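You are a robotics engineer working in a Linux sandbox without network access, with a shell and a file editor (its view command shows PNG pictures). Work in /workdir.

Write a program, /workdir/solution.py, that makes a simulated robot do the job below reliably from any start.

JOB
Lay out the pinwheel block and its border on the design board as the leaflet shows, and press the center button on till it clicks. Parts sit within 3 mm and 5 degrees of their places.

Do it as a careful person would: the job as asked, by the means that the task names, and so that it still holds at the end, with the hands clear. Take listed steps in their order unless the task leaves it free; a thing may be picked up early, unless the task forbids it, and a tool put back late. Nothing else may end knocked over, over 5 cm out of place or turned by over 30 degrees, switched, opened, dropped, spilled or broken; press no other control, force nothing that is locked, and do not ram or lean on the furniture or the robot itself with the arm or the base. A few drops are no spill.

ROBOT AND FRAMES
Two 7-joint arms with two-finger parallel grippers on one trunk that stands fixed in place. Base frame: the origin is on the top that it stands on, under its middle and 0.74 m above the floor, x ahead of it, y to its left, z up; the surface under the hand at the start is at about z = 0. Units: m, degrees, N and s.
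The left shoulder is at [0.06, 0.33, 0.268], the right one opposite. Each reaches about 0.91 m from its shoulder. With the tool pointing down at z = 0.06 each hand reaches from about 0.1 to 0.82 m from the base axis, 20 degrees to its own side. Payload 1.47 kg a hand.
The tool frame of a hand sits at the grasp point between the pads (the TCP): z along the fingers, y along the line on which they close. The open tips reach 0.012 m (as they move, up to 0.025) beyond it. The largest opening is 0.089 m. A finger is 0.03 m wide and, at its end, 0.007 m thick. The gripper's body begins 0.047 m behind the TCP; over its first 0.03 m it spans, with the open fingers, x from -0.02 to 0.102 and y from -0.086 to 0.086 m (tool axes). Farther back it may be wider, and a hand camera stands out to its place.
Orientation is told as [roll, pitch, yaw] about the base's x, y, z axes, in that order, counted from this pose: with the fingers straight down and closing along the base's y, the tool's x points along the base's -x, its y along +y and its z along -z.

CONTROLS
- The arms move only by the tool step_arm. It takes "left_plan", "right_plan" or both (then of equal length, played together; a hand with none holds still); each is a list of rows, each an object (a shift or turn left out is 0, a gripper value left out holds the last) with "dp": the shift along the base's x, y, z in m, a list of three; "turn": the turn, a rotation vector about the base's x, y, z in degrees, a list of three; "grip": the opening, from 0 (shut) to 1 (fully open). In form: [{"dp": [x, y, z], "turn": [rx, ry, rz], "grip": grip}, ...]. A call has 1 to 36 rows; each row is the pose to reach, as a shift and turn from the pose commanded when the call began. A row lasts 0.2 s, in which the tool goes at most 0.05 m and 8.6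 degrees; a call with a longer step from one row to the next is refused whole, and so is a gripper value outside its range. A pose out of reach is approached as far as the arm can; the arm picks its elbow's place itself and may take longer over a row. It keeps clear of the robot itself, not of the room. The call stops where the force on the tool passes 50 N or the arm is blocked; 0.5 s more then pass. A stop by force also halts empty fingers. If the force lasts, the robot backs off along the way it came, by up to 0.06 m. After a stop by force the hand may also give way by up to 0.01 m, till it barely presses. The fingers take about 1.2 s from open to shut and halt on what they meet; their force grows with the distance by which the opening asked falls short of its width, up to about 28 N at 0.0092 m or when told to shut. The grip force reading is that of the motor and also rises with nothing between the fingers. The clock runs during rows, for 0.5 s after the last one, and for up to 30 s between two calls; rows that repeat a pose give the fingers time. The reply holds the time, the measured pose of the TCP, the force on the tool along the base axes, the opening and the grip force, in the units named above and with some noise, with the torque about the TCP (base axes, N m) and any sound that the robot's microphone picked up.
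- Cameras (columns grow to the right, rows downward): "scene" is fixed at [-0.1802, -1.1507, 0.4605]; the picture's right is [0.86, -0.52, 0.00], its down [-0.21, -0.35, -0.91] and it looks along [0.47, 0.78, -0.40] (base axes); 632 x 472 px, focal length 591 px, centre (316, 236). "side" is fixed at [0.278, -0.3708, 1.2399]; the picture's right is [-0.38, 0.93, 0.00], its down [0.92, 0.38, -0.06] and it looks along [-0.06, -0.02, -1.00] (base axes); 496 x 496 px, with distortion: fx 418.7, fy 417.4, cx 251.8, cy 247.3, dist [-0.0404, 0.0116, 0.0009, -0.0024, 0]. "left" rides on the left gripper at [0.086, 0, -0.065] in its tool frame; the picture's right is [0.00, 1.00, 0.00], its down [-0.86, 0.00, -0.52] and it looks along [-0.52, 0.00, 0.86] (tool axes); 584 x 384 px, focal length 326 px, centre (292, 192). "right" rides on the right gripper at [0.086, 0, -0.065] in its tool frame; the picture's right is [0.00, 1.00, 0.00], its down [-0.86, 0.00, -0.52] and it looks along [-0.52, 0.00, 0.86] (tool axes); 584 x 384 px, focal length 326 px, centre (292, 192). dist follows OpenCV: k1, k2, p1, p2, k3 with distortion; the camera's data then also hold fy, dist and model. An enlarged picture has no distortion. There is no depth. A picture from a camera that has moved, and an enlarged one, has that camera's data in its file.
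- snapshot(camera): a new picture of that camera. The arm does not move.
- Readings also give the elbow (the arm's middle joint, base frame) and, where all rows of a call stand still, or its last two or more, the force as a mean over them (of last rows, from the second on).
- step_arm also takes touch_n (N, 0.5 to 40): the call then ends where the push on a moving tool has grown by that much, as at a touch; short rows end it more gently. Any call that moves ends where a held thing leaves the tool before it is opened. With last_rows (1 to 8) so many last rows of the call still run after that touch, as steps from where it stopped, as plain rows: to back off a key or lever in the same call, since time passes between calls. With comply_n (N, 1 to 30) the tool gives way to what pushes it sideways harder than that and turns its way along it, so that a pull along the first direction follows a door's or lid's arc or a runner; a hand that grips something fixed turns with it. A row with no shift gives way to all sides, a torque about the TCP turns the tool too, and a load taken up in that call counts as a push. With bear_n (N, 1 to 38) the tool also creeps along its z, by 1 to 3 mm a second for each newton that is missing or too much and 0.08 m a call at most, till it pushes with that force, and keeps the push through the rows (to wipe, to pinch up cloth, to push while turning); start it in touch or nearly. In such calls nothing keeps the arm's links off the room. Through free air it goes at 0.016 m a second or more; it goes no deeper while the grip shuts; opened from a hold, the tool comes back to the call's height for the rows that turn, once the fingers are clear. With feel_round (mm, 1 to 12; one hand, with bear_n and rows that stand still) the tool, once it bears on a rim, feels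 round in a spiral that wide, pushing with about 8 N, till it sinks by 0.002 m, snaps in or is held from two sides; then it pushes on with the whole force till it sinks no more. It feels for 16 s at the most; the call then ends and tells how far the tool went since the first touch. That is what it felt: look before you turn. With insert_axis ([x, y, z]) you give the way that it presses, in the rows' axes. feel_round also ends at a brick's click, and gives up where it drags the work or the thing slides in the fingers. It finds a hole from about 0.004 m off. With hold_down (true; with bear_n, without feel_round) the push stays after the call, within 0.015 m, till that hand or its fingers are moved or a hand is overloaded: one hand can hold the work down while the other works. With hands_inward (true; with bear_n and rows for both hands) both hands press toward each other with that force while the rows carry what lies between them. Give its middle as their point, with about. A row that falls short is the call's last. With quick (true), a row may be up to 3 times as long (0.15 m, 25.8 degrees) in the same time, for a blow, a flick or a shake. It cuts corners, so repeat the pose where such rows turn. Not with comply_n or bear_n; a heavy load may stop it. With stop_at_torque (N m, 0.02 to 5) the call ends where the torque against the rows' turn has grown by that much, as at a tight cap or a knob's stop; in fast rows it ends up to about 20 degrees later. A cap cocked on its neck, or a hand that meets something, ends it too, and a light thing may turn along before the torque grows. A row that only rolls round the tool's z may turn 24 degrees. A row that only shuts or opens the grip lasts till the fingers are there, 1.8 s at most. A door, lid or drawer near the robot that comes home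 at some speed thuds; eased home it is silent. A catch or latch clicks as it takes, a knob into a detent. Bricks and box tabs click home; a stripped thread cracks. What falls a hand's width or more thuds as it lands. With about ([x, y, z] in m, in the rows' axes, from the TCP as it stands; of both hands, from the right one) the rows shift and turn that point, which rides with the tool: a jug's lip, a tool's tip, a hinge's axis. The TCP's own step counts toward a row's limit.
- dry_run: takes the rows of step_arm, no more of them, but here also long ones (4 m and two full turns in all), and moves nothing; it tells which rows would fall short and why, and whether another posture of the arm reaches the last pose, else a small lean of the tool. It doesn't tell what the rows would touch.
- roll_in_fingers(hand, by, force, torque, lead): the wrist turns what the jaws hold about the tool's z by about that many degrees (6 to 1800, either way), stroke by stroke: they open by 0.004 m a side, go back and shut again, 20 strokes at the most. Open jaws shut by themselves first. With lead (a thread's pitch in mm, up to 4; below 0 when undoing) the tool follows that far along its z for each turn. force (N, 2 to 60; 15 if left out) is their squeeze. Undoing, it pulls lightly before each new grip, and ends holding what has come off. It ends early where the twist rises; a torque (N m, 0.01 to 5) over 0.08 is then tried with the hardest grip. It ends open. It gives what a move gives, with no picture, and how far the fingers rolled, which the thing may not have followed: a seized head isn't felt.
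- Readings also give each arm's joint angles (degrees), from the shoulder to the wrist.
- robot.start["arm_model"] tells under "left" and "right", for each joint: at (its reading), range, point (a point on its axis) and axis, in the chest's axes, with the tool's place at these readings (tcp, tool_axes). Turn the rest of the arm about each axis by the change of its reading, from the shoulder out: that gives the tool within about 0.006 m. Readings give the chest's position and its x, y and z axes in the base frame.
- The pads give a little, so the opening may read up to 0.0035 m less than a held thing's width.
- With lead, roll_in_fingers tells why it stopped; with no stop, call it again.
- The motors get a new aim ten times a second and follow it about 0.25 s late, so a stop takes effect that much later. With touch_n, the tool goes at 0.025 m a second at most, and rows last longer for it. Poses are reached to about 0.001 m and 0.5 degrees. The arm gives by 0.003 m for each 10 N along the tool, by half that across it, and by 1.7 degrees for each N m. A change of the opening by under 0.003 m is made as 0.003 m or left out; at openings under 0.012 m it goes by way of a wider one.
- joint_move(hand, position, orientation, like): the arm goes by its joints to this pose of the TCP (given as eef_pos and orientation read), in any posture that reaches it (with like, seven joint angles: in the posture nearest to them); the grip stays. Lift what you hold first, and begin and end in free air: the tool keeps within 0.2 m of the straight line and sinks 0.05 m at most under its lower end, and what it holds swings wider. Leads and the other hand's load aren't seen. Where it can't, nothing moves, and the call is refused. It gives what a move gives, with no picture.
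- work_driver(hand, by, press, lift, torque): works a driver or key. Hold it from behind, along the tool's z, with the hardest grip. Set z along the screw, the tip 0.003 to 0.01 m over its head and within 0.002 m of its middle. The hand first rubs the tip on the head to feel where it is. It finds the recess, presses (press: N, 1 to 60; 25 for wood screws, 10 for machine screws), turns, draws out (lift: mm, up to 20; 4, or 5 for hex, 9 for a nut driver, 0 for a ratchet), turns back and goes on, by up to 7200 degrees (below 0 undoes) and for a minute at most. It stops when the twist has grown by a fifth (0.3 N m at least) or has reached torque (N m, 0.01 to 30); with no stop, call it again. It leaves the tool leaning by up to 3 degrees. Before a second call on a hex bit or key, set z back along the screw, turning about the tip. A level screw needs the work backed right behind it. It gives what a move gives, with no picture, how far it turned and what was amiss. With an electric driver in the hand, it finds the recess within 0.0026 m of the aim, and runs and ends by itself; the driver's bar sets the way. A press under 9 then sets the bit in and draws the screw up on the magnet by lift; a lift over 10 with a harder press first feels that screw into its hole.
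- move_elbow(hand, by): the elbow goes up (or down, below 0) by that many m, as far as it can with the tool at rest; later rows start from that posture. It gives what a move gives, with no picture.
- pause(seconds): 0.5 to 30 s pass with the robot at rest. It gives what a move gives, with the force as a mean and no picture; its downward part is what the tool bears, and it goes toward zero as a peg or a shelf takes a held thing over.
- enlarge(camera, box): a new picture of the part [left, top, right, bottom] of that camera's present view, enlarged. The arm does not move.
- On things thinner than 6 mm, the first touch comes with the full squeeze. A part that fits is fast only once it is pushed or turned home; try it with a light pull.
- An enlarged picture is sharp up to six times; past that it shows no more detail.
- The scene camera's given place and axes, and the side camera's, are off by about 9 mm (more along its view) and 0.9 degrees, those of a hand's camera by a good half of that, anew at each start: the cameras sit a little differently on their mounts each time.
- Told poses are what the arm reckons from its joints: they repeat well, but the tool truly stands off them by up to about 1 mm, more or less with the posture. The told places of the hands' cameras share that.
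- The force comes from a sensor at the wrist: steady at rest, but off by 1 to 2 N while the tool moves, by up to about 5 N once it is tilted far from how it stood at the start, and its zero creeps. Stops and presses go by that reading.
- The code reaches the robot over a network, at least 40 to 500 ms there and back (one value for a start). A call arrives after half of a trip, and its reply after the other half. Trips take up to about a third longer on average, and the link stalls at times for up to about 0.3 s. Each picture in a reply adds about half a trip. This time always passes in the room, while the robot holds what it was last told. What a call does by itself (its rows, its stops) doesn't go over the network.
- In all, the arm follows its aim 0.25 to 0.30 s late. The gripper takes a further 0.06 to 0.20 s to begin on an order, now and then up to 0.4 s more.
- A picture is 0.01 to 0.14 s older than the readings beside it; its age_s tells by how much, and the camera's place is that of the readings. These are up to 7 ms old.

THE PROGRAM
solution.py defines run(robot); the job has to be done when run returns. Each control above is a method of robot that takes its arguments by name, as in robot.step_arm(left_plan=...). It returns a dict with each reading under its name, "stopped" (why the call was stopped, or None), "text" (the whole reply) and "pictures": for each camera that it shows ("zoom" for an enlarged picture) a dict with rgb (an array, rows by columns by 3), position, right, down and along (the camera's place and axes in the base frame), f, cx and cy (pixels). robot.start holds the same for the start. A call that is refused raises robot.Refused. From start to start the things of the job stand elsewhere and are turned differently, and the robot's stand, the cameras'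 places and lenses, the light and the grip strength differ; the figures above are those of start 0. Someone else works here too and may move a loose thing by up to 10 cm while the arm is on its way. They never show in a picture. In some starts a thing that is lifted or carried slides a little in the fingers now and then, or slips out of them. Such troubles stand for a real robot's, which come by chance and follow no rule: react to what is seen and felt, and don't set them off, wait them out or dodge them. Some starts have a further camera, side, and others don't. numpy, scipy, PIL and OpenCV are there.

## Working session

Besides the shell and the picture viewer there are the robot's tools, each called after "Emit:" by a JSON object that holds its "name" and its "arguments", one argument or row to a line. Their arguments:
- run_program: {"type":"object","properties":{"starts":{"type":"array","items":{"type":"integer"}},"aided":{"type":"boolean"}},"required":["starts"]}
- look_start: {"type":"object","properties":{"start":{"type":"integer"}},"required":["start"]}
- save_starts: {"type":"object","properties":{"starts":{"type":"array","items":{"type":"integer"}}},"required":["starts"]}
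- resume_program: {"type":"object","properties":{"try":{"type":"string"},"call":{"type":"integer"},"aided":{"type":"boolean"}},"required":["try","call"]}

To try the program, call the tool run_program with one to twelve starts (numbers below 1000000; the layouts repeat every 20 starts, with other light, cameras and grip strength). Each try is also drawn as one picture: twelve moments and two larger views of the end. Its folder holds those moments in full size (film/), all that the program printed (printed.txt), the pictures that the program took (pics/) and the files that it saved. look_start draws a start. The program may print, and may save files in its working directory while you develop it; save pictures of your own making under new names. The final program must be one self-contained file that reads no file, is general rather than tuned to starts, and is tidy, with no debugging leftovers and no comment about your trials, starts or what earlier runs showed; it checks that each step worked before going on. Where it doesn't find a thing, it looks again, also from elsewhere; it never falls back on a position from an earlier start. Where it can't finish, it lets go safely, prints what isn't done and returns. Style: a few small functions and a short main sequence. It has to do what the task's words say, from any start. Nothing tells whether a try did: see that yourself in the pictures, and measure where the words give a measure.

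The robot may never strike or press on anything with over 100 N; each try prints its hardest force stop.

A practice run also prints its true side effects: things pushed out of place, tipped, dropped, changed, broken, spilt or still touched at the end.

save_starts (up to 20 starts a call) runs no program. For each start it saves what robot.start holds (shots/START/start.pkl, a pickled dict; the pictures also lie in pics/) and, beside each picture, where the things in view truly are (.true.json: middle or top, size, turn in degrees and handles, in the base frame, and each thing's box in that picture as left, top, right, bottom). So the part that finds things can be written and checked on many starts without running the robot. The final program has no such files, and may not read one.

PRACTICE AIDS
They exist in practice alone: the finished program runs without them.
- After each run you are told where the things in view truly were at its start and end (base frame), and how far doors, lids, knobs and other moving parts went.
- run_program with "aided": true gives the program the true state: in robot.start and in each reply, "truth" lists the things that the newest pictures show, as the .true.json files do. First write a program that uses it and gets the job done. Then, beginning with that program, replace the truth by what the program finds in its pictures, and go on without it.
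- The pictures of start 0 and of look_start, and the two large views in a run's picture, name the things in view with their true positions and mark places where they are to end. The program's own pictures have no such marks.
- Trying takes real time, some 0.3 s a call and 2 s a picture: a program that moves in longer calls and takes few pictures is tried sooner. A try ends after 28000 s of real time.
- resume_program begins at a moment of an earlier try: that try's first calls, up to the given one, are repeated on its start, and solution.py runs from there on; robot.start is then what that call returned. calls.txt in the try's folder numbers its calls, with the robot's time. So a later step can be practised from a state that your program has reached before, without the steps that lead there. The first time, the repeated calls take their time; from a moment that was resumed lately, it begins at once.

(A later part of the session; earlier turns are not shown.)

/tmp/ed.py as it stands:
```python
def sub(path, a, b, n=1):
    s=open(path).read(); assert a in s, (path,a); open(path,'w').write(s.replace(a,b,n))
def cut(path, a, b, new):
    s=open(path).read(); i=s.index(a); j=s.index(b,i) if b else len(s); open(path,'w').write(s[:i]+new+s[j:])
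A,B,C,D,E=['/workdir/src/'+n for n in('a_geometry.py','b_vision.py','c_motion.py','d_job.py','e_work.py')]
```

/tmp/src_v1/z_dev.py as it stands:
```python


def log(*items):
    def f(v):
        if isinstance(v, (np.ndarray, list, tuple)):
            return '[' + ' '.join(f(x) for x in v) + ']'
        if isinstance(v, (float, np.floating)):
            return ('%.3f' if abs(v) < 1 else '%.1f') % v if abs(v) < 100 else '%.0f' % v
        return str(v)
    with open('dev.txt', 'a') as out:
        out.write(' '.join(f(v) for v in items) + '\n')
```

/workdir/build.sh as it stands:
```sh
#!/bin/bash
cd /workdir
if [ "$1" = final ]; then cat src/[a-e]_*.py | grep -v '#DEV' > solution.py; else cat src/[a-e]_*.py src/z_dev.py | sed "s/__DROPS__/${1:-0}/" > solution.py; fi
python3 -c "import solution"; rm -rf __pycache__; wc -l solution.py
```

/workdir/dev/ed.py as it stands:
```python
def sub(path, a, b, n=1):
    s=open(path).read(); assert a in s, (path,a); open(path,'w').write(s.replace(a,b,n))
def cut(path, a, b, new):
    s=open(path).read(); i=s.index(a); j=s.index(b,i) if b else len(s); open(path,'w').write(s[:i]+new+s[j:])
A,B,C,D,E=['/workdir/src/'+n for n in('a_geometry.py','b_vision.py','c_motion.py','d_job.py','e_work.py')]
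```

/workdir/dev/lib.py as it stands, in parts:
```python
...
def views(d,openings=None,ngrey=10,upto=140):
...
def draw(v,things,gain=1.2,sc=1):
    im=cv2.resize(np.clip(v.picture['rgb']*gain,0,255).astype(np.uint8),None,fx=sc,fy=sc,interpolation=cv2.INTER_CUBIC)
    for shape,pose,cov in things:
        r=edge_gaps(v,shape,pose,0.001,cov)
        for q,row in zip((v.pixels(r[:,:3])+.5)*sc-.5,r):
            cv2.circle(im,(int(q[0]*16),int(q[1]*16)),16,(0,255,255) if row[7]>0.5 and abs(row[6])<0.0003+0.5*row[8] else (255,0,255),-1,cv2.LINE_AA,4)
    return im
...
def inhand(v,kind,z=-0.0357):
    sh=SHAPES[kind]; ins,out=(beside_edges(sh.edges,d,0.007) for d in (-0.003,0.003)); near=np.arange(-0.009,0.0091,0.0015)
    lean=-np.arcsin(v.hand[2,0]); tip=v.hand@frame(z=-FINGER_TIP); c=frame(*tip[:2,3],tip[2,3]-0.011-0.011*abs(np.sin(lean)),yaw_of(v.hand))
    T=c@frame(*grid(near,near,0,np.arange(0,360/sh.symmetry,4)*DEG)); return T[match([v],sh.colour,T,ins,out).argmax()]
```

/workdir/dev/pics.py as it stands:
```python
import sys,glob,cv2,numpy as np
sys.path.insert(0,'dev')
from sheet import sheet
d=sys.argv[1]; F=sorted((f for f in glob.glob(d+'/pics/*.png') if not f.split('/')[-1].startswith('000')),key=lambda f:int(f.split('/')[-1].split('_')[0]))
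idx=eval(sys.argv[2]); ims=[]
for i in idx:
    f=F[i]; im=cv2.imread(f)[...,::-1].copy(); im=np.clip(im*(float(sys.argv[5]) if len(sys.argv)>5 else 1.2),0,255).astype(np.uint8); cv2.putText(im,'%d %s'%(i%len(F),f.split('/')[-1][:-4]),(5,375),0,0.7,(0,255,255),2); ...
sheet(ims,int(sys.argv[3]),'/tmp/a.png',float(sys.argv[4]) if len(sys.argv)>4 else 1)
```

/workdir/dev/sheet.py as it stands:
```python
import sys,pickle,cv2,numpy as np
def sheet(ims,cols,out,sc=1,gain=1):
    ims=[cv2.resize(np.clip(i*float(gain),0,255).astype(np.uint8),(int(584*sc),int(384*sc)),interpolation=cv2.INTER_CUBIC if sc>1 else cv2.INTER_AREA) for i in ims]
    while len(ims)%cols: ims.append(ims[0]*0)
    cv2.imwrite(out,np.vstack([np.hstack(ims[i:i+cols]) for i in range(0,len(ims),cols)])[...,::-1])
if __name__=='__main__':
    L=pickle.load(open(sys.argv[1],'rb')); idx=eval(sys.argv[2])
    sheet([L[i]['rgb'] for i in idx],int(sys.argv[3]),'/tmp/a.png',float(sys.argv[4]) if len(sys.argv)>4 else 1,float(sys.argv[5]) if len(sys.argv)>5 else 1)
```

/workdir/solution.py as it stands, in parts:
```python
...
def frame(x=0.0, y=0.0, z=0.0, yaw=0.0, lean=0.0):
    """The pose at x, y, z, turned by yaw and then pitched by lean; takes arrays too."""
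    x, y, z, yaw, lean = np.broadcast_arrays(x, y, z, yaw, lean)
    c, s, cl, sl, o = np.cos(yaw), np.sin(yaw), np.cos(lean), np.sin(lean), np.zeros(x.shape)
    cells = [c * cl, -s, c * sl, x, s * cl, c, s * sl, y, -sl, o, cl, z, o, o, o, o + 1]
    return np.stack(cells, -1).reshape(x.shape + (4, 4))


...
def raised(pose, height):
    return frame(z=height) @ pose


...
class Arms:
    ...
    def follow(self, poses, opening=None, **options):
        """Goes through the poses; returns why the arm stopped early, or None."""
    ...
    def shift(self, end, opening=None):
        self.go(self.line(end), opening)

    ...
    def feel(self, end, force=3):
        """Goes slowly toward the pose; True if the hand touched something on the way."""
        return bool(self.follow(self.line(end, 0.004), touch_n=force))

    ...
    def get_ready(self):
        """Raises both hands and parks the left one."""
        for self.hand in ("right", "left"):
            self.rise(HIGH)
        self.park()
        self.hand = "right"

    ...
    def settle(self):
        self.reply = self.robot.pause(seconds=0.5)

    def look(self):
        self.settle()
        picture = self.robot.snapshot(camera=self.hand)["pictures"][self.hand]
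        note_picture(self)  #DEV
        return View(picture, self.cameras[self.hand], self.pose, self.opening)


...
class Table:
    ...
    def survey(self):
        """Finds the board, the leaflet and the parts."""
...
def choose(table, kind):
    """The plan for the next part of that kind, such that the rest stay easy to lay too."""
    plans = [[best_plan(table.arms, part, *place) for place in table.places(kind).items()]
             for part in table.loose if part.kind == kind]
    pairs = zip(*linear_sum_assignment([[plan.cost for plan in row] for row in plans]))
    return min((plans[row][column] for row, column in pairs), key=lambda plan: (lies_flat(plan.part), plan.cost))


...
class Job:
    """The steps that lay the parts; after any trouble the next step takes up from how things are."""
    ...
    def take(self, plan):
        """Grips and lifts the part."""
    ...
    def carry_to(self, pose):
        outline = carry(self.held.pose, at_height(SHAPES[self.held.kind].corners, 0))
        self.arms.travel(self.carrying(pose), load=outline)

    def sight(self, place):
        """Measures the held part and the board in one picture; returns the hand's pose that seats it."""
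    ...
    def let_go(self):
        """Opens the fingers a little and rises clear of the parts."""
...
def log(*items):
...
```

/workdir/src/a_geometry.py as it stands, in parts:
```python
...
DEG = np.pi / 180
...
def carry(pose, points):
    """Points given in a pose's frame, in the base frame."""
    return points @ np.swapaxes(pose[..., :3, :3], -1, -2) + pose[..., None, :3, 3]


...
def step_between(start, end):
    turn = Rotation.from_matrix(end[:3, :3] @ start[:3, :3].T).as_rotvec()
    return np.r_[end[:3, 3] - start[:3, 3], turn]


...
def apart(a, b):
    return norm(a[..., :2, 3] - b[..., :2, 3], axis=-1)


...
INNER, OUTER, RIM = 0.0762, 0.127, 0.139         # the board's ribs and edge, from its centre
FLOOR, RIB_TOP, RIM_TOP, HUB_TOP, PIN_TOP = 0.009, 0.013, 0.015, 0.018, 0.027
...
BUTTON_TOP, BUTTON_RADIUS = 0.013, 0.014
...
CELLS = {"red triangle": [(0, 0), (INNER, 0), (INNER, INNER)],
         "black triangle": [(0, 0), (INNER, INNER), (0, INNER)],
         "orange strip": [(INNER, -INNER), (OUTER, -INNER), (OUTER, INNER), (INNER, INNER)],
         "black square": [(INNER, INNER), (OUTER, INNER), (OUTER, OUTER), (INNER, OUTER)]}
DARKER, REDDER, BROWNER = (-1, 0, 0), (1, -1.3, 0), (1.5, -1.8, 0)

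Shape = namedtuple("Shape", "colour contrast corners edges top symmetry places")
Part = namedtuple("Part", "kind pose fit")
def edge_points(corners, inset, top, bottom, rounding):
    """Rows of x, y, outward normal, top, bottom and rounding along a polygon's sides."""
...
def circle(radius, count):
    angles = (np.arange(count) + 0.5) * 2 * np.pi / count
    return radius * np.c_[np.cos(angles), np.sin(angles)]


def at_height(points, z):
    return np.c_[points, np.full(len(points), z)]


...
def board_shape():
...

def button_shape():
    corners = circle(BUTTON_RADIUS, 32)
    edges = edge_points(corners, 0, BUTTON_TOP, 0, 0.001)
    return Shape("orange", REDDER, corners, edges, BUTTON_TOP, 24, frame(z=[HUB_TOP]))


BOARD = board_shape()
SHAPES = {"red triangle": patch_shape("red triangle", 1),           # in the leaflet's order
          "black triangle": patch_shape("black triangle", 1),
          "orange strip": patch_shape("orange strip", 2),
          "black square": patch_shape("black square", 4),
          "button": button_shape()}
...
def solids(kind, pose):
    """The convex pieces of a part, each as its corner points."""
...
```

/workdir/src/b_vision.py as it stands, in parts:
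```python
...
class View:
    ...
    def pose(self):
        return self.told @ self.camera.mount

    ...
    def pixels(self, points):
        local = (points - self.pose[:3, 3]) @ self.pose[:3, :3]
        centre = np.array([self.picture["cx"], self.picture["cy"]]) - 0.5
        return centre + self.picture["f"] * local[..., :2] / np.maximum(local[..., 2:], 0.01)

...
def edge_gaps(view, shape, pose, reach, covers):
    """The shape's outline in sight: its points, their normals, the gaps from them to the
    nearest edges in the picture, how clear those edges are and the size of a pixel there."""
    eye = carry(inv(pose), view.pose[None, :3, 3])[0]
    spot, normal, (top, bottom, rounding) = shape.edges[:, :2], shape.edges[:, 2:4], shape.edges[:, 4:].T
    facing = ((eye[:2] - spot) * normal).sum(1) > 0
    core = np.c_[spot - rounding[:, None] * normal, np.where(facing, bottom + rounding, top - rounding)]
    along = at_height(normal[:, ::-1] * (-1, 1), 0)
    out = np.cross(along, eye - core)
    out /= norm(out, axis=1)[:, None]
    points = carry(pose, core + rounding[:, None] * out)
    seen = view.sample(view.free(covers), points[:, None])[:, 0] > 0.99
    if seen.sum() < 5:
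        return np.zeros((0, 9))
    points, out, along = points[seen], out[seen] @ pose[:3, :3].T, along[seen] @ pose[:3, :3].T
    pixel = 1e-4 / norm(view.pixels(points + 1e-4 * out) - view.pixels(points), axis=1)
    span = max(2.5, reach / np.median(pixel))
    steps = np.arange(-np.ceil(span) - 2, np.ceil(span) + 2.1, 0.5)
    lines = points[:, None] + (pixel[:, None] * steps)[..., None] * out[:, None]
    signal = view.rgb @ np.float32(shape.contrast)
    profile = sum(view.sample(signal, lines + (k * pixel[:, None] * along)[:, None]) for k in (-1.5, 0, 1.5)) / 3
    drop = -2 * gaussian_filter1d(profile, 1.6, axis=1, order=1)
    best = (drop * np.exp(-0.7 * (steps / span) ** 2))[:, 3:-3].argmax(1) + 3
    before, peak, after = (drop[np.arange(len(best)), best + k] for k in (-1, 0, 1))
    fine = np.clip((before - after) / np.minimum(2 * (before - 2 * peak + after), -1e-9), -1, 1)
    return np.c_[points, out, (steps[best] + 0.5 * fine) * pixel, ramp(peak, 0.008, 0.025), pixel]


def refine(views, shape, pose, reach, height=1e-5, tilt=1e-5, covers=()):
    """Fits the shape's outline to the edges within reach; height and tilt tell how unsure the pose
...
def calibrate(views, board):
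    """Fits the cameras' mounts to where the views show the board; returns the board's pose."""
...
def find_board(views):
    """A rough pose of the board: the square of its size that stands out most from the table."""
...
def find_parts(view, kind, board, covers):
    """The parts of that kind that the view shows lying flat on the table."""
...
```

```bash
cd /workdir; grep -E 'TROUBLE|END|button|push|fallen|survey|short' runs/017_start2/dev.txt | cut -c1-220; grep sink runs/017_start2/dev.txt | awk '{printf "%s:%s ", $1, $5}'; echo; grep sits runs/017_start2/dev.txt | awk '{printf "%s/%s ", $(NF-1), $NF}'
```

```text
 15 survey [342 2.9] -0.09 [0.53 0.11] 17 [0.97 0.97 0.99] 0
 46 TROUBLE the black triangle slid in the fingers
 68 TROUBLE the orange strip does not sit in its place
 71   fallen [444 2.7 6.0] [1.0] 0.96 0.73 [447 2.4 8.1] 0.84
 87 TROUBLE the black square does not go into its pocket
 95 TROUBLE the black square does not go into its pocket
100 TROUBLE the board is no longer where it was
112 survey [342 2.8] -0.23 [0.53 0.11] 4 [1.00 1.0 1.0] 13
132 button 0 right 3.4 [0.64 -0.27 -0.00] [0.58 5.7 321 -8.0] [0.43 49.8 310 -8.0] 928
135  button True [0.26 -0.17 8.9] [0.70 0.00 0.80] bout the tool's z of: [300.0, -90.0]
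136  push None [0.46 0.03 8.9] [-0.60 -1.3 4.7] {'stopped': None}
136  push None [0.76 0.23 9.0] [-1.8 -2.8 9.2] {'stopped': None}
136  push None [0.96 0.63 9.0] [-1.7 -3.8 12.8] {'stopped': None}
136  push None [1.9 1.3 8.7] [-1.8 -3.4 15.5] {'stopped': None}
136  push None [3.6 1.6 7.5] [0.80 -3.9 15.9] {'stopped': None}
136  push None [4.7 2.1 7.1] [2.0 -3.7 17.4] {'stopped': None}
136  push None [5.6 2.4 6.2] [2.2 -4.6 20.0] {'stopped': None}
136  push None [6.6 2.8 5.8] [3.3 -3.0 21.0] {'stopped': None}
136  push None [7.3 2.9 4.9] [5.2 -3.0 22.3] {'stopped': None}
138  sits button 0 5.0 0.11
138 TROUBLE the button does not sit in its place
141   fallen [348 4.2 15.0] [1.0] 0.92 0.68 [351 8.0 23.3] 8.6
141   fallen [249 -55.8 21.0] [0.67] 0.74 0.33 [249 -59.2 15.4] 6.4
141   fallen [282 112 12.0] [0.64] 0.71 0.28 [280 116 7.8] 7.3
141   fallen [453 64.2 9.0] [0.64] 0.76 0.31 [457 63.6 8.5] 13.1
141   fallen [444 34.2 39.0] [0.60] 0.71 0.17 [445 35.4 37.5] 3.2
141   fallen [252 64.2 21.0] [0.60] 0.59 0.33 [247 65.6 15.4] 15.6
141   fallen [453 -61.8 6.0] [0.58] 0.72 0.27 [458 -61.6 3.6] 12.0
141   fallen [288 -85.8 12.0] [0.58] 0.64 0.24 [284 -86.3 13.4] 3.8
141   fallen [405 -110 6.0] [0.56] 0.70 0.28 [404 -110 6.0] 2.3
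144 button 0 right 8.1 [0.35 0.01 0.02] [0.44 49.2 319 -0.06] 1001
144 button 0 right 0.19 [0.36 -0.19 0.00] [0.33 25.6 304 -0.00] [0.44 49.7 250 -0.00] 1019
147  button True [0.55 -0.71 8.7] [0.60 -0.40 0.40] out the tool's z of: [250.0, -150.0]
148  push None [0.75 -0.41 8.7] [-0.70 -1.8 4.5] {'stopped': None}
148  push None [0.95 -0.21 8.7] [-0.80 -3.5 8.9] {'stopped': None}
148  push None [0.95 0.19 8.9] [-2.1 -4.7 13.2] {'stopped': None}
148  push None [1.1 0.49 8.7] [-3.3 -6.4 17.6] {'stopped': None}
148  push None [1.6 0.99 7.8] [-4.2 -5.4 19.7] {'stopped': None}
148  push None [1.6 1.5 6.8] [-3.6 -5.7 21.7] {'stopped': None}
148  push None [1.9 1.8 5.3] [-3.8 -5.8 21.6] {'stopped': None}
148  push None [2.1 2.0 5.0] [-4.9 -5.7 24.6] {'stopped': None}
148  push None [2.4 2.6 3.3] [-5.2 -5.9 24.9] {'stopped': None}
150  sits button 0 5.5 0.51
150 TROUBLE the button does not sit in its place
153   fallen [345 3.7 15.0] [1.0] 0.94 0.83 [349 7.9 23.5] 22.0
153   fallen [438 -59.3 30.0] [0.70] 0.72 0.33 [436 -63.1 31.5] 9.8
153   fallen [381 -89.3 39.0] [0.65] 0.70 0.14 [391 -86.3 43.2] 27.0
153   fallen [279 112 9.0] [0.64] 0.76 0.37 [282 111 10.6] 15.2
153   fallen [453 63.7 9.0] [0.62] 0.75 0.23 [453 63.7 8.6] 9.2
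153   fallen [258 54.7 18.0] [0.59] 0.69 0.28 [250 55.6 16.4] 24.9
153   fallen [297 96.7 27.0] [0.58] 0.67 0.25 [297 96.8 26.6] 17.8
153   fallen [354 -89.3 39.0] [0.58] 0.72 0.14 [354 -89.1 38.1] 3.0
153   fallen [396 103 21.0] [0.58] 0.60 0.18 [396 102 20.3] 13.3
153   fallen [321 93.7 27.0] [0.57] 0.69 0.21 [317 96.0 27.3] 5.5
153   fallen [279 -89.3 6.0] [0.56] 0.69 0.25 [280 -88.5 9.4] 10.2
153   fallen [462 -56.3 0.00] [0.55] 0.68 0.26 [461 -58.0 0.24] 4.4
156 button 0 right 8.1 [0.35 0.01 0.02] [0.43 49.2 286 0.88] 1080
156 TROUBLE the fingers missed the button
18:-0.10] 22:0.10] 26:2.8] 26:-0.09] 30:-0.29] 34:0.01] 38:0.21] 42:-0.08] 49:-0.18] 53:0.02] 57:4.9] 57:-0.38] 61:-0.08] 67:2.5] 67:-0.08] 74:-0.07] 78:-0.18] 82:9.9] 82:9.9] 83:9.9] 83:9.9] 84:9.4] 84:9.3] 85:9.4] 85:9.3] 86:9.3] 86:9.3] 87:9.3] 87:9.3] 90:10.2] 90:10.2] 91:9.9] 91:9.9] 92:10.2] 92:10.2] 93:10.0] 93:10.0] 94:9.9] 94:10.0] 95:10.0] 95:9.9] 98:10.0] 98:10.0] 99:10.1] 99:10.1] 115:2.4] 115:0.10] 119:4.9] 119:4.7] 120:4.8] 120:5.0] 121:5.0] 121:5.0] 122:8.6] 122:4.9] 122:4.9] 123:4.9] 123:4.9] 124:0.00] 128:2.6] 128:-0.40] 
0.50/0.92 1.2/0.79 0.24/0.89 0.56/0.80 0.71/0.85 0.90/0.80 0.71/0.91 1.0/0.77 0.25/0.86 0.50/0.85 0.56/0.89 2.7/0.91 1.00/0.85 0.85/0.83 1.0/0.75 1.3/0.77 0.75/0.86 0.79/0.77 1.00/0.91 1.5/0.86 1.3/0.58 0.90/0.78 1.5/0.74 1.3/0.76 0.69/0.64 1.1/0.86 1.4/0.75 0.25/0.88 0.25/0.91 0.90/0.88 0.50/0.84 1.2/0.85 0.35/0.88 5.0/0.11 0.79/0.71 1.2/0.91 1.1/0.89 2.3/0.63 1.3/0.70 1.8/0.78 0.90/0.76 1.2/0.65 1.3/0.88 0.25/0.87 1.6/0.81 0.79/0.88 1.3/0.74 1.1/0.87 0.75/0.84 0.24/0.90 5.5/0.51 0.90/0.64 1.3/0.84 1.0/0.81 2.1/0.85 0.71/0.64 1.2/0.81 1.2/0.83 1.8/0.71 0.56/0.86 0.25/0.76 1.1/0.86 0.85/0.84 0.75/0.78 0.35/0.96 1.5/0.92 0.79/0.86 
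```

```bash
cd /workdir && awk '($1>=79 && $1<=84)||($1>=98&&$1<=100)||($1>=117&&$1<=124)||($1>=133&&$1<=135)||($1>=145&&$1<=147)' runs/017_start2/dev.txt | grep -v -E 'sink|  J |swing' | sed -E 's/\[[0-9. ]+23.0\]\]//' | cut -c1-110; python3 dev/pics.py runs/017_start2 "[82,83,119,135,136,138]" 2 1
```

```text
 79   board [-1.5 -1.9] -1.1 0.72
 79  sits black square 1 0.85 0.83
 79 black square 0 left 0.74 [0.52 0.52 -0.00] [0.50 22.2 122 -0.00] [0.45 -31.0 120 0.00] 542
 80  look [-1.4 0.29] 1.0
 81  held [0.26 0.05] 0.06 1.0 [-0.19 0.10 -35.9] 14.9 [0.30 -0.58 -23.9 360 
 82  sight [0.59 -0.59] 0.05 1.0 [0.17 -0.19 -23.8 0.20 
 82   board [1.2 -6.9] 1.1 0.89
 83  sight [0.34 0.07] 0.03 1.0 [1.0 -0.41 -24.5 0.30 
 83   board [0.06 1.1] 0.06 1.0
 84  sight [-0.29 -0.16] -0.07 1.0 [0.52 -0.56 -23.9 0.30 
 84   board [0.04 0.03] 0.01 1.0
 98  sight [0.97 -0.80] -0.29 0.96 [-0.03 -0.15 -24.5 346 
 98   board [1.4 -5.1] 0.17 0.62
 99  sight [-0.46 -1.6] 0.12 0.81 [-0.09 0.01 -23.6 345 
 99   board [-0.17 -0.39] -0.14 0.53
100  sight [0.37 2.1] -0.08 0.87 [0.52 0.20 -23.8 345 
100   board [0.06 0.23] 0.01 0.49
100 TROUBLE the board is no longer where it was
100  aside [0.42 0.28] -0.19
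117  look [-0.73 0.37] 1.0
118  held [-1.1 -0.14] -0.06 1.0 [0.86 -0.58 -35.2] 14.3 [-62.4 -410 -15.0 218 
119  sight [0.04 0.46] 0.08 1.0 [143 -144 -58.4 226 
119   board [-2.2 -0.25] -0.08 0.64
120  sight [-0.19 -0.22] 0.02 1.0 [141 -143 -37.9 226 
120   board [-0.07 0.27] -0.02 1.0
121  sight [0.55 -0.07] -0.06 1.0 [141 -142 -37.7 226 
121   board [-0.17 -0.05] -0.04 1.0
122  sight [-0.42 0.26] 0.11 1.0 [141 -142 -36.6 226 
122   board [0.11 0.14] 0.03 1.0
123  sight [0.24 -0.00] 0.04 1.0 [142 -140 -38.2 226 
123   board [-0.24 -0.16] -0.00 0.72
124  sight [-0.08 -0.10] -0.08 1.0 [142 -141 -36.0 226 
124   board [0.24 -0.15] 0.02 0.77
133  look [-0.25 1.6] 1.0
134  held [-0.56 0.36] -0.00 1.0 [-1.8 -0.25 -29.5] 27.9 None
135  sight [-0.50 -0.13] 0.08 0.70 None
135   board [-1.6 0.85] -0.04 1.0
135  button True [0.26 -0.17 8.9] [0.70 0.00 0.80] bout the tool's z of: [300.0, -90.0]
145  look [-5.5 0.46] 1.0
146  held [-0.33 0.44] -0.00 1.0 [-0.46 -0.18 -28.1] 27.6 None
147  sight [0.31 -0.65] 0.07 0.93 None
147   board [-0.18 -0.30] -0.02 1.0
147  button True [0.55 -0.71 8.7] [0.60 -0.40 0.40] out the tool's z of: [250.0, -150.0]
```

View /tmp/a.png

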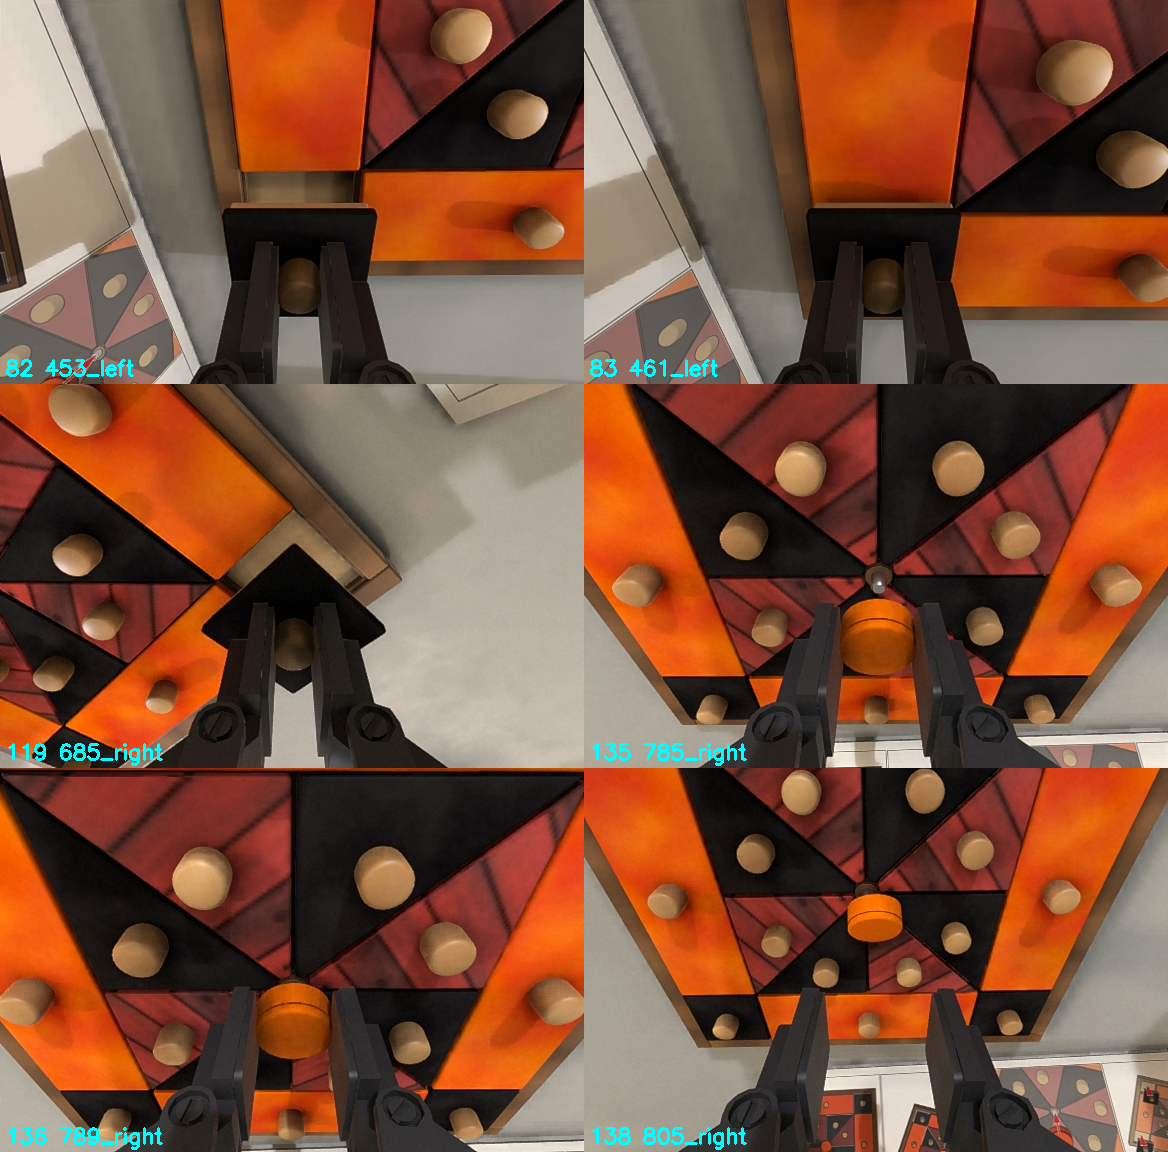

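```bash
cd /workdir && ./build.sh >/dev/null && cat >> solution.py <<'EOF'

def run(robot):
    job = Job(robot); arms=job.arms; table=job.table
    arms.get_ready(); table.survey()
    kind='button'
    plan=choose(table,kind); job.take(plan); job.carry_to(plan.goal); place=inv(table.board)@plan.goal
    target=job.sight(place)
    robot.enlarge(camera=arms.hand,box=[222,150,362,310])
    def extra(): return {k: v for k, v in arms.reply.items() if not k.startswith(('left', 'right', 'chest', 'pic', 'text', 'time', 'truth','stopped'))}
    best=None
    for dx,dy in [(0,0),(1,0),(-1,0),(0,1),(0,-1),(2,0),(-2,0),(0,2),(0,-2),(1.4,1.4),(-1.4,1.4),(1.4,-1.4),(-1.4,-1.4)]:
        t=target@frame(dx/1e3,dy/1e3)
        arms.shift(raised(t,0.013)); res=[]
        for i in range(2):
            arms.feel(raised(t,-0.003),3+2*i); arms.settle()
            res+=[(inv(target)@arms.pose)[:3,3] * 1e3,arms.reply[arms.hand + '_force'][2]]
        log('X',dx,dy,*res,extra())
        if best is None or res[2][2]<best[0]: best=(res[2][2],t)
        arms.shift(raised(arms.pose,0.013-res[2][2]/1e3))
    t=best[1]; arms.shift(raised(t,0.013)); arms.feel(raised(t,-0.003))
    for f in (8,14,20,26,32,38):
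        arms.follow([arms.aims[arms.hand]]*5,bear_n=f)
        log('X bear',f,(inv(target)@arms.pose)[:3,3] * 1e3,arms.reply[arms.hand + '_force'],arms.reply['stopped'],extra())
    print(arms.reply['text'])
    arms.look(); job.let_go(); arms.look(); robot.enlarge(camera=arms.hand,box=[232,80,352,200])
EOF
```

```text
(no output)
```

Emit:
{"name": "run_program", "arguments": {
  "starts": [9],
  "aided": true
}}

```text
start 9: the program crashed; ended at 242 s after 164 calls; force stops 0; side effects: none; picture: runs/018_start9/film.png
truly, at the start (base frame, m): design board middle [0.318, -0.281, 0.014], turned -99.0 degrees; red triangle patch middle [0.188, -0.054, 0.012], turned 9.0 degrees; red triangle patch middle [0.294, -0.043, 0.012], turned 97.0 degrees; red triangle patch middle [0.411, -0.06, 0.012], turned -75.0 degrees; red triangle patch middle [0.442, -0.043, 0.012], turned 83.0 degrees; black triangle patch middle [0.31, -0.504, 0.012], turned -108.0 degrees; black triangle patch middle [0.118, -0.533, 0.012], turned -63.0 degrees; black triangle patch middle [0.42, -0.502, 0.012], turned -87.0 degrees; black triangle patch middle [0.562, -0.566, 0.012], turned 62.0 degrees; orange border strip middle [0.313, 0.057, 0.012], turned -99.0 degrees; orange border strip middle [0.3, 0.136, 0.012], turned -90.0 degrees; orange border strip middle [0.32, -0.612, 0.012], turned -98.0 degrees; orange border strip middle [0.337, -0.691, 0.012], turned -88.0 degrees; black corner square middle [0.502, 0.208, 0.012], turned -81.0 degrees; black corner square middle [0.174, 0.189, 0.012], turned 169.0 degrees; black corner square middle [0.459, -0.599, 0.012], turned -167.0 degrees
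truly, at the end (base frame, m): design board middle [0.321, -0.28, 0.014], turned -98.0 degrees; red triangle patch middle [0.188, -0.054, 0.012], turned 9.0 degrees; red triangle patch middle [0.294, -0.043, 0.012], turned 97.0 degrees; red triangle patch middle [0.411, -0.06, 0.012], turned -75.0 degrees; red triangle patch middle [0.442, -0.043, 0.012], turned 83.0 degrees; black triangle patch middle [0.31, -0.504, 0.012], turned -108.0 degrees; black triangle patch middle [0.118, -0.533, 0.012], turned -63.0 degrees; black triangle patch middle [0.42, -0.502, 0.012], turned -87.0 degrees; black triangle patch middle [0.562, -0.566, 0.012], turned 62.0 degrees; orange border strip middle [0.313, 0.057, 0.012], turned -99.0 degrees; orange border strip middle [0.3, 0.136, 0.012], turned -90.0 degrees; orange border strip middle [0.32, -0.612, 0.012], turned -98.0 degrees; orange border strip middle [0.337, -0.691, 0.012], turned -88.0 degrees; black corner square middle [0.502, 0.208, 0.012], turned -81.0 degrees; black corner square middle [0.174, 0.189, 0.012], turned 169.0 degrees; black corner square middle [0.459, -0.599, 0.012], turned -167.0 degrees
time_s: 236.6
left_eef_pos: [0.1258, 0.6946, 0.39]
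left_orientation: [0.0, 0.0, -34.5]
left_force: [-0.3, -0.2, 0.2]
left_mean force: [-0.26, -0.3, 0.13]
left_ft_torque: [0.04, -0.05, 0.01]
left_gripper_width: 0.0
left_grasp_force: 17.5
left_joint angles: [-77.5, -19.5, -1.7, 109.9, -0.7, 89.6, 66.4]
left_elbow: [0.0479, 0.283, 0.5621]
right_eef_pos: [0.3234, -0.2774, 0.0388]
right_orientation: [0.2, -0.2, 51.6]
right_force: [-11.8, 2.0, 28.2]
right_mean force: [-10.4, 0.81, 26.06]
right_ft_torque: [-0.02, 0.22, -0.06]
right_gripper_width: 0.0276
right_grasp_force: 22.8
right_joint angles: [-32.9, -20.0, 53.0, 167.8, 34.8, 29.1, 115.6]
right_elbow: [0.024, -0.257, 0.5541]
right joints allow a turn about the tool's z of: [60.0, -320.0]
chest position: [-0.0002, -0.0, 0.268]
chest axes: [[1.0, 0.0, 0.0003], [0.0, 1.0, -0.0003], [-0.0003, 0.0003, 1.0]]
Traceback (most recent call last):
  File "solution.py", line 1210, in run
    arms.look(); job.let_go(); arms.look(); robot.enlarge(camera=arms.hand,box=[232,80,352,200])
                 ~~~~~~~~~~^^
  File "solution.py", line 1049, in let_go
    arms.rise(0.12)
    ~~~~~~~~~^^^^^^
  File "solution.py", line 640, in rise
    self.shift(raised(self.aims[self.hand], height - self.pose[2, 3]))
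    ~~~~~~~~~~^^^^^^^^^^^^^^^^^^^^^^^^^^^^^^^^^^^^^^^^^^^^^^^^^^^^^^^^
  File "solution.py", line 625, in shift
    self.go(self.line(end), opening)
    ~~~~~~~^^^^^^^^^^^^^^^^^^^^^^^^^
  File "solution.py", line 622, in go
    raise self.trouble(stopped or "the arm fell short of its aim", poses[-1])
<run_path>.Trouble: the arm fell short of its aim
```

```bash
cd /workdir; grep -E ' X|button|sight|held' runs/018_start9/dev.txt | cut -c1-200; python3 - <<'EOF'
import glob,cv2,sys
sys.path.insert(0,'/workdir/dev')
from sheet import sheet
F=sorted(glob.glob('/workdir/runs/018_start9/pics/*zoom*.png')); print(F)
ims=[cv2.imread(f)[...,::-1] for f in F]; ims=[cv2.resize(i,(int(i.shape[1]*560/i.shape[0]),560)) for i in ims]
import numpy as np
cv2.imwrite('/tmp/a.png',np.hstack(ims)[...,::-1])
EOF
```

```text
 17  held [-1.3 -0.28] 0.00 1.0 [-0.79 1.2 -28.9] 27.6 None
 18  sight [-0.99 -0.09] -0.15 1.0 None
 18 X 0 0 [-0.22 -0.31 8.5] 0.10 [-0.58 -0.34 7.3] 0.10 {}
 18 X 1 0 [1.5 0.27 8.7] -0.20 [1.5 0.13 8.5] 0.60 {}
 18 X -1 0 [-0.76 -0.13 1.1] -1.4 [-0.90 -0.12 1.1] 0.70 {}
 18 X 0 1 [0.29 0.96 1.2] 0.10 [0.29 0.96 1.2] 0.20 {}
 18 X 0 -1 [0.17 -0.67 1.5] -6.2 [0.11 -0.59 1.5] -5.9 {}
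 18 X 2 0 [1.9 0.06 1.2] -6.1 [2.0 0.04 1.1] -6.0 {}
 18 X -2 0 [-1.9 -0.00 1.1] -5.8 [-1.9 0.14 1.1] -5.9 {}
 18 X 0 2 [-0.05 1.7 1.2] -5.9 [0.09 1.7 1.2] -5.8 {}
 18 X 0 -2 [0.18 -1.8 1.1] -5.9 [0.20 -1.7 1.1] -5.6 {}
 18 X 1.4 1.4 [1.4 1.5 1.1] -5.9 [1.5 1.4 0.99] -5.4 {}
 18 X -1.4 1.4 [-1.7 1.2 0.90] -5.7 [-1.7 1.4 0.89] -5.8 {}
 18 X 1.4 -1.4 [1.5 -0.61 0.80] -5.9 [1.5 -0.61 0.70] -5.9 {}
 18 X -1.4 -1.4 [-1.7 -1.2 0.90] -6.2 [-1.6 -1.3 0.90] -6.0 {}
 18 X bear 8 [1.4 -1.5 0.40] [-2.1 -0.40 3.3] None {}
 18 X bear 14 [1.4 -1.5 0.40] [-5.0 -1.0 9.8] None {}
 18 X bear 20 [1.4 -1.5 0.40] [-6.8 -1.2 13.5] None {}
 18 X bear 26 [1.4 -1.6 0.40] [-9.4 -1.7 20.1] None {}
 18 X bear 32 [1.8 -1.8 -1.3] [-9.9 -1.4 23.5] None {}
 18 X bear 38 [3.7 -1.7 -8.1] [-11.8 2.0 28.2] None {}
['/workdir/runs/018_start9/pics/093_zoom.png']
```

View /tmp/a.png

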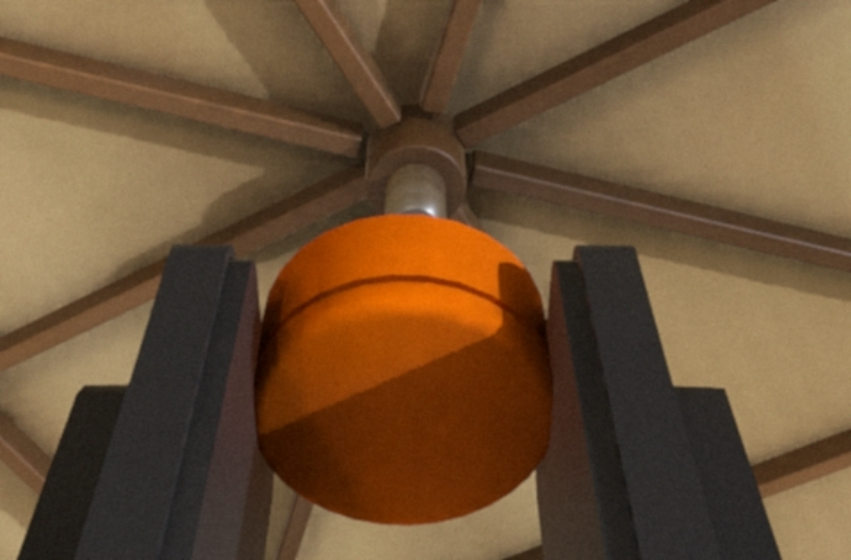

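```bash
cd /workdir && python3 - <<'EOF'
exec(open('/workdir/dev/ed.py').read())
sub(A,'''DARKER, REDDER, BROWNER = (-1, 0, 0), (1, -1.3, 0), (1.5, -1.8, 0)
''','''
# What sets a thing off from its surroundings: weights of red, green and blue, and the most that counts.
DARKER, REDDER, YELLOWER, BROWNER = (-1, 0, 0, 0), (1, -1.3, 0, 9), (0.2, 1, -1.4, 9), (1.5, -1.8, 0, 0.3)
''')
sub(A,'Shape("orange", REDDER, corners, edges, BUTTON_TOP','Shape("orange", YELLOWER, corners, edges, BUTTON_TOP')
sub(A,'''def button_shape():''','''def pinwheel_shape():
    """The red triangles as they show between the black ones."""
    cells = [np.array(CELLS["red triangle"]) @ turn[:2, :2].T for turn in frame(yaw=np.arange(4) * 90 * DEG)]
    edges = np.vstack([edge_points(cell, 0.0006, HUB_TOP, HUB_TOP - 0.002, 0.001) for cell in cells])
    return Shape("red", REDDER, None, edges[abs(edges[:, :2]).max(1) < INNER - 0.003], HUB_TOP, 4, None)


def button_shape():''')
sub(A,'BOARD = board_shape()','BOARD, PINWHEEL = board_shape(), pinwheel_shape()')
sub(B,'signal = view.rgb @ np.float32(shape.contrast)','signal = np.minimum(view.rgb @ np.float32(shape.contrast[:3]), shape.contrast[3])')
EOF
cat > /tmp/t.py <<'EOF'
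exec(open('/workdir/dev/lib.py').read())
cams,V=views('runs/017_start2',upto=160); b=calibrate(V[:10],find_board(V[:10])); b=calibrate(V[:16],b)
allp=[Part(k,b@p,1) for k in list(SHAPES)[:4] for p in SHAPES[k].places]
ims=[]
for i,empty in ((82,(0,2,3)),(83,(0,2,3)),(98,(0,2,3)),(99,(0,2,3)),(119,(2,)),(120,(2,)),(122,(2,))):
    v=V[i]; laid=[p for n,p in enumerate(allp) if n-12 not in empty]
    h=refine([v],SHAPES['black square'],inhand(v,'black square'),0.004)[0]
    cov=[s for p in laid+[Part('black square',h,1)] for s in solids(p.kind,p.pose)]
    p,f=refine([v],BOARD,b,0.005,covers=cov); print(i,step_between(b,p)*1e3,f)
    if i in(82,98,119,120): ims.append(draw(v,[(BOARD,p,cov),(SHAPES['black square'],h,[])]))
for i in (135,147):
    v=V[i]; t=v.hand@frame(z=-0.0285); t=frame(*t[:3,3])
    h,hf=refine([v],SHAPES['button'],t,0.005)
    cov=[s for p in allp+[Part('button',h,1)] for s in solids(p.kind,p.pose)]
    p,f=refine([v],BOARD,b,0.005,covers=cov)
    kn=[solids(q.kind,q.pose)[-1] for q in allp]+solids('button',h)
    q,g=refine([v],PINWHEEL,b,0.004,covers=kn); print(i,step_between(b,p)*1e3,f,step_between(b,q)*1e3,g,(inv(v.hand)@h)[:3,3]*1e3,hf)
    im=draw(v,[(PINWHEEL,q,kn),(SHAPES['button'],h,[])],sc=3)
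    for z,r in ((HUB_TOP,.006),(PIN_TOP,.003)):
      for pp,col in((q,(255,255,255)),):
        for u in (v.pixels(carry(pp,at_height(circle(r,16),z)))+.5)*3-.5: cv2.circle(im,(int(u[0]),int(u[1])),1,col,-1)
    ims.append(im[480:864,584:1168])
sheet(ims,2,'/tmp/a.png',1)
EOF
python3 /tmp/t.py
```

```text
82 [ 0.46 -0.19  0.    0.   -0.   -1.79] 0.9632218080759049
83 [ 0.49  0.03  0.    0.   -0.   -1.3 ] 1.0
98 [ 0.72 -0.4   0.   -0.   -0.   -1.18] 0.8372262161353539
99 [ 0.81 -0.61  0.   -0.   -0.   -1.37] 0.8209790140390396
119 [-1.47  0.17 -0.    0.   -0.   -1.49] 0.7026030996511149
120 [-1.55  0.4  -0.    0.   -0.   -1.45] 1.0
122 [-1.61  0.49 -0.    0.   -0.   -1.63] 1.0
135 [ 0.21  0.18  0.    0.   -0.   -2.54] 1.0 [ 0.43 -0.01 -0.    0.    0.   -1.09] 0.9503945900222003 [ -1.81   0.6  -28.25] 0.8636363636363636
147 [ 0.53 -0.23  0.   -0.   -0.   -2.67] 1.0 [ 0.35 -0.25 -0.   -0.    0.    2.19] 0.8803418803418803 [  0.85   0.46 -28.51] 1.0
```

View /tmp/a.png

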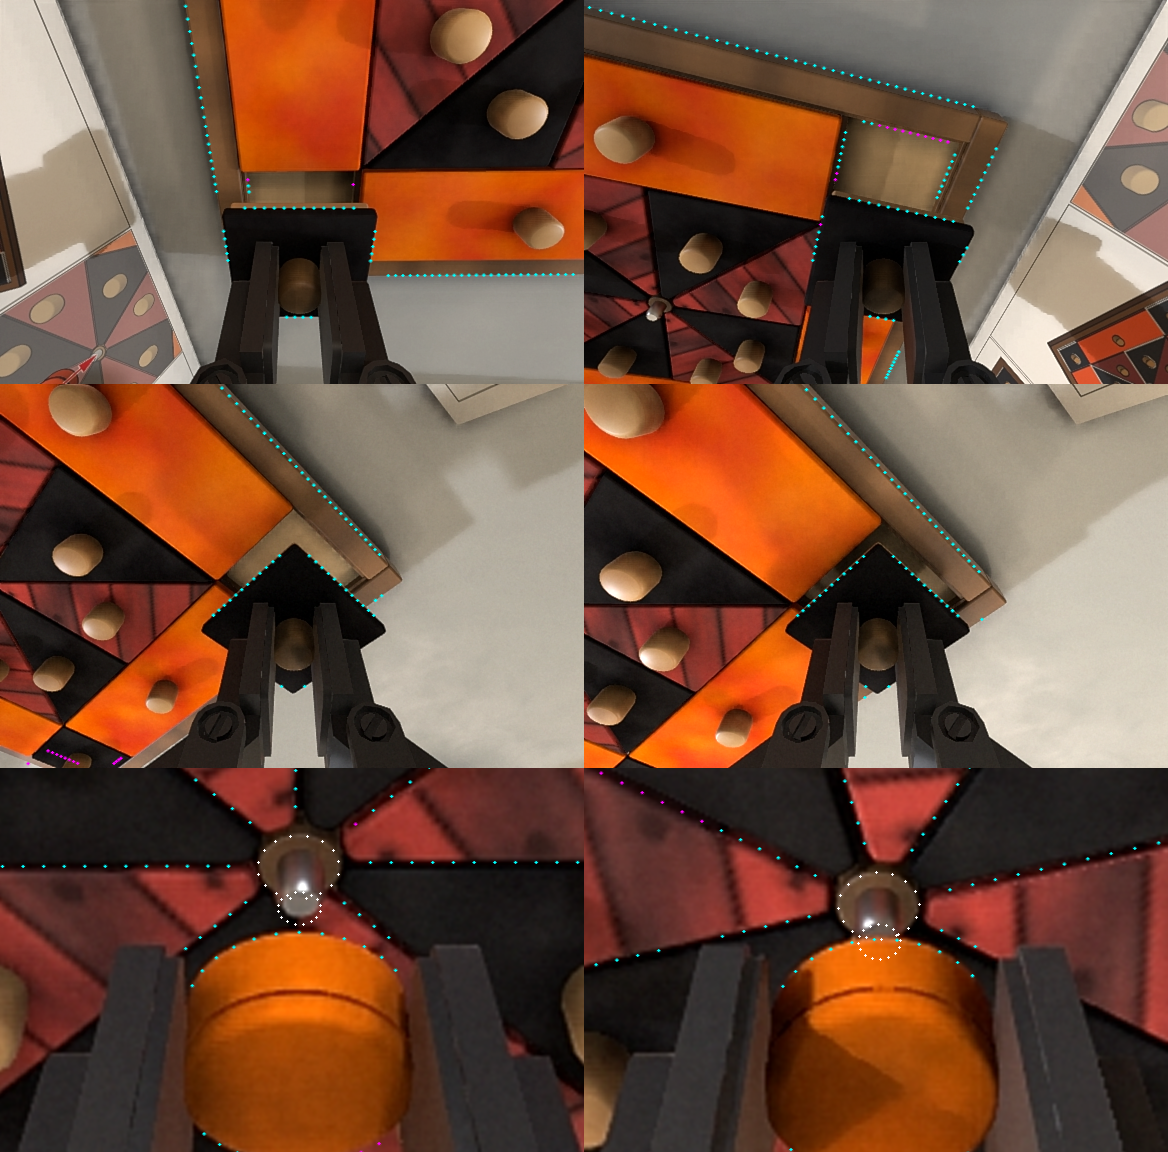

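```bash
cd /workdir && cat > /tmp/t.py <<'EOF'
exec(open('/workdir/dev/lib.py').read())
for run,idx in (('017_start2',(133,134,145,146)),('018_start9',(16,17))):
  if run=='018_start9':
    import shutil,os
    for f in glob.glob('runs/018_start9/pics/*zoom*'): shutil.move(f,'/tmp/'+os.path.basename(f))
  cams,V=views('runs/'+run,upto=160); b=calibrate(V[:10],find_board(V[:10])); b=calibrate(V[:16],b)
  for i in idx:
    v=V[i]; P=[p for p in find_parts(v,'button',b,[])]; p=min(P,key=lambda p:apart(p.pose,v.hand)).pose
    for top,ro in ((0.013,0.001),(0.013,0.002),(0.013,0.003),(0.014,0.003)):
      sh=SHAPES['button']._replace(edges=edge_points(circle(BUTTON_RADIUS/np.cos(np.pi/32),32),0,top,0,ro))
      e=sh.edges.copy(); eye=carry(inv(p),v.pose[None,:3,3])[0]; fac=((eye[:2]-e[:,:2])*e[:,2:4]).sum(1)>0; e[fac,6]=0.0005; sh=sh._replace(edges=e)
      q,f=refine([v],sh,p,0.002); r=edge_gaps(v,sh,q,0.001,[])
      d=(r[:,:3]-q[:3,3])@v.hand[:3,:3]; a=np.abs(np.degrees(np.arctan2(d[:,1],-d[:,0])))
      print(run,i,top,ro,(inv(v.hand)@q)[:2,3]*1e3,np.array([r[(a>=k)&(a<k+36),6].mean() if ((a>=k)&(a<k+36)).any() else 0 for k in range(0,180,36)])*1e3)
EOF
python3 /tmp/t.py
```

```text
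017_start2 133 0.013 0.001 [-11.55   1.86] [-0.13 -0.24 -0.36 -0.49 -0.5 ]
017_start2 133 0.013 0.002 [-11.52   1.77] [-0.1  -0.22 -0.31 -0.22 -0.14]
017_start2 133 0.013 0.003 [-11.29   1.76] [ 0.09 -0.1  -0.23 -0.02  0.07]
017_start2 133 0.014 0.003 [-11.59   1.75] [-0.16 -0.26 -0.32 -0.26 -0.24]
017_start2 134 0.013 0.001 [-0.05  0.56] [-0.11 -0.13  0.   -0.32 -0.31]
017_start2 134 0.013 0.002 [0.14 0.45] [ 0.02 -0.06  0.   -0.02 -0.01]
017_start2 134 0.013 0.003 [0.35 0.41] [0.18 0.04 0.   0.3  0.28]
017_start2 134 0.014 0.003 [-0.05  0.55] [-0.11 -0.13  0.   -0.23 -0.32]
017_start2 145 0.013 0.001 [-3.83 -2.4 ] [-0.23 -0.3  -0.41 -0.47 -0.4 ]
017_start2 145 0.013 0.002 [-3.72 -2.08] [-0.13 -0.29 -0.33 -0.22 -0.15]
017_start2 145 0.013 0.003 [-3.52 -2.1 ] [ 0.06 -0.17 -0.25 -0.06  0.04]
017_start2 145 0.014 0.003 [-3.78 -2.07] [-0.18 -0.31 -0.34 -0.25 -0.22]
017_start2 146 0.013 0.001 [1.05 0.5 ] [-0.12 -0.14  0.   -0.33 -0.27]
017_start2 146 0.013 0.002 [1.24 0.42] [ 0.03 -0.04  0.   -0.02  0.02]
017_start2 146 0.013 0.003 [1.43 0.37] [0.18 0.07 0.   0.29 0.32]
017_start2 146 0.014 0.003 [1.06 0.47] [-0.11 -0.14  0.   -0.17 -0.19]
018_start9 16 0.013 0.001 [ 1.23 -0.96] [-0.09 -0.21 -0.44 -0.66 -0.81]
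018_start9 16 0.013 0.002 [ 1.14 -0.95] [-0.16 -0.26 -0.36 -0.34 -0.46]
018_start9 16 0.013 0.003 [ 1.21 -1.02] [-0.1  -0.21 -0.26 -0.11 -0.16]
018_start9 16 0.014 0.003 [ 1.17 -0.95] [-0.14 -0.24 -0.36 -0.42 -0.56]
018_start9 17 0.013 0.001 [0.49 0.13] [-0.08 -0.12  0.   -0.49 -0.46]
018_start9 17 0.013 0.002 [0.52 0.13] [-0.05 -0.1   0.   -0.1  -0.1 ]
018_start9 17 0.013 0.003 [0.78 0.12] [0.16 0.04 0.   0.17 0.15]
018_start9 17 0.014 0.003 [0.47 0.13] [-0.1  -0.13  0.   -0.34 -0.4 ]
```

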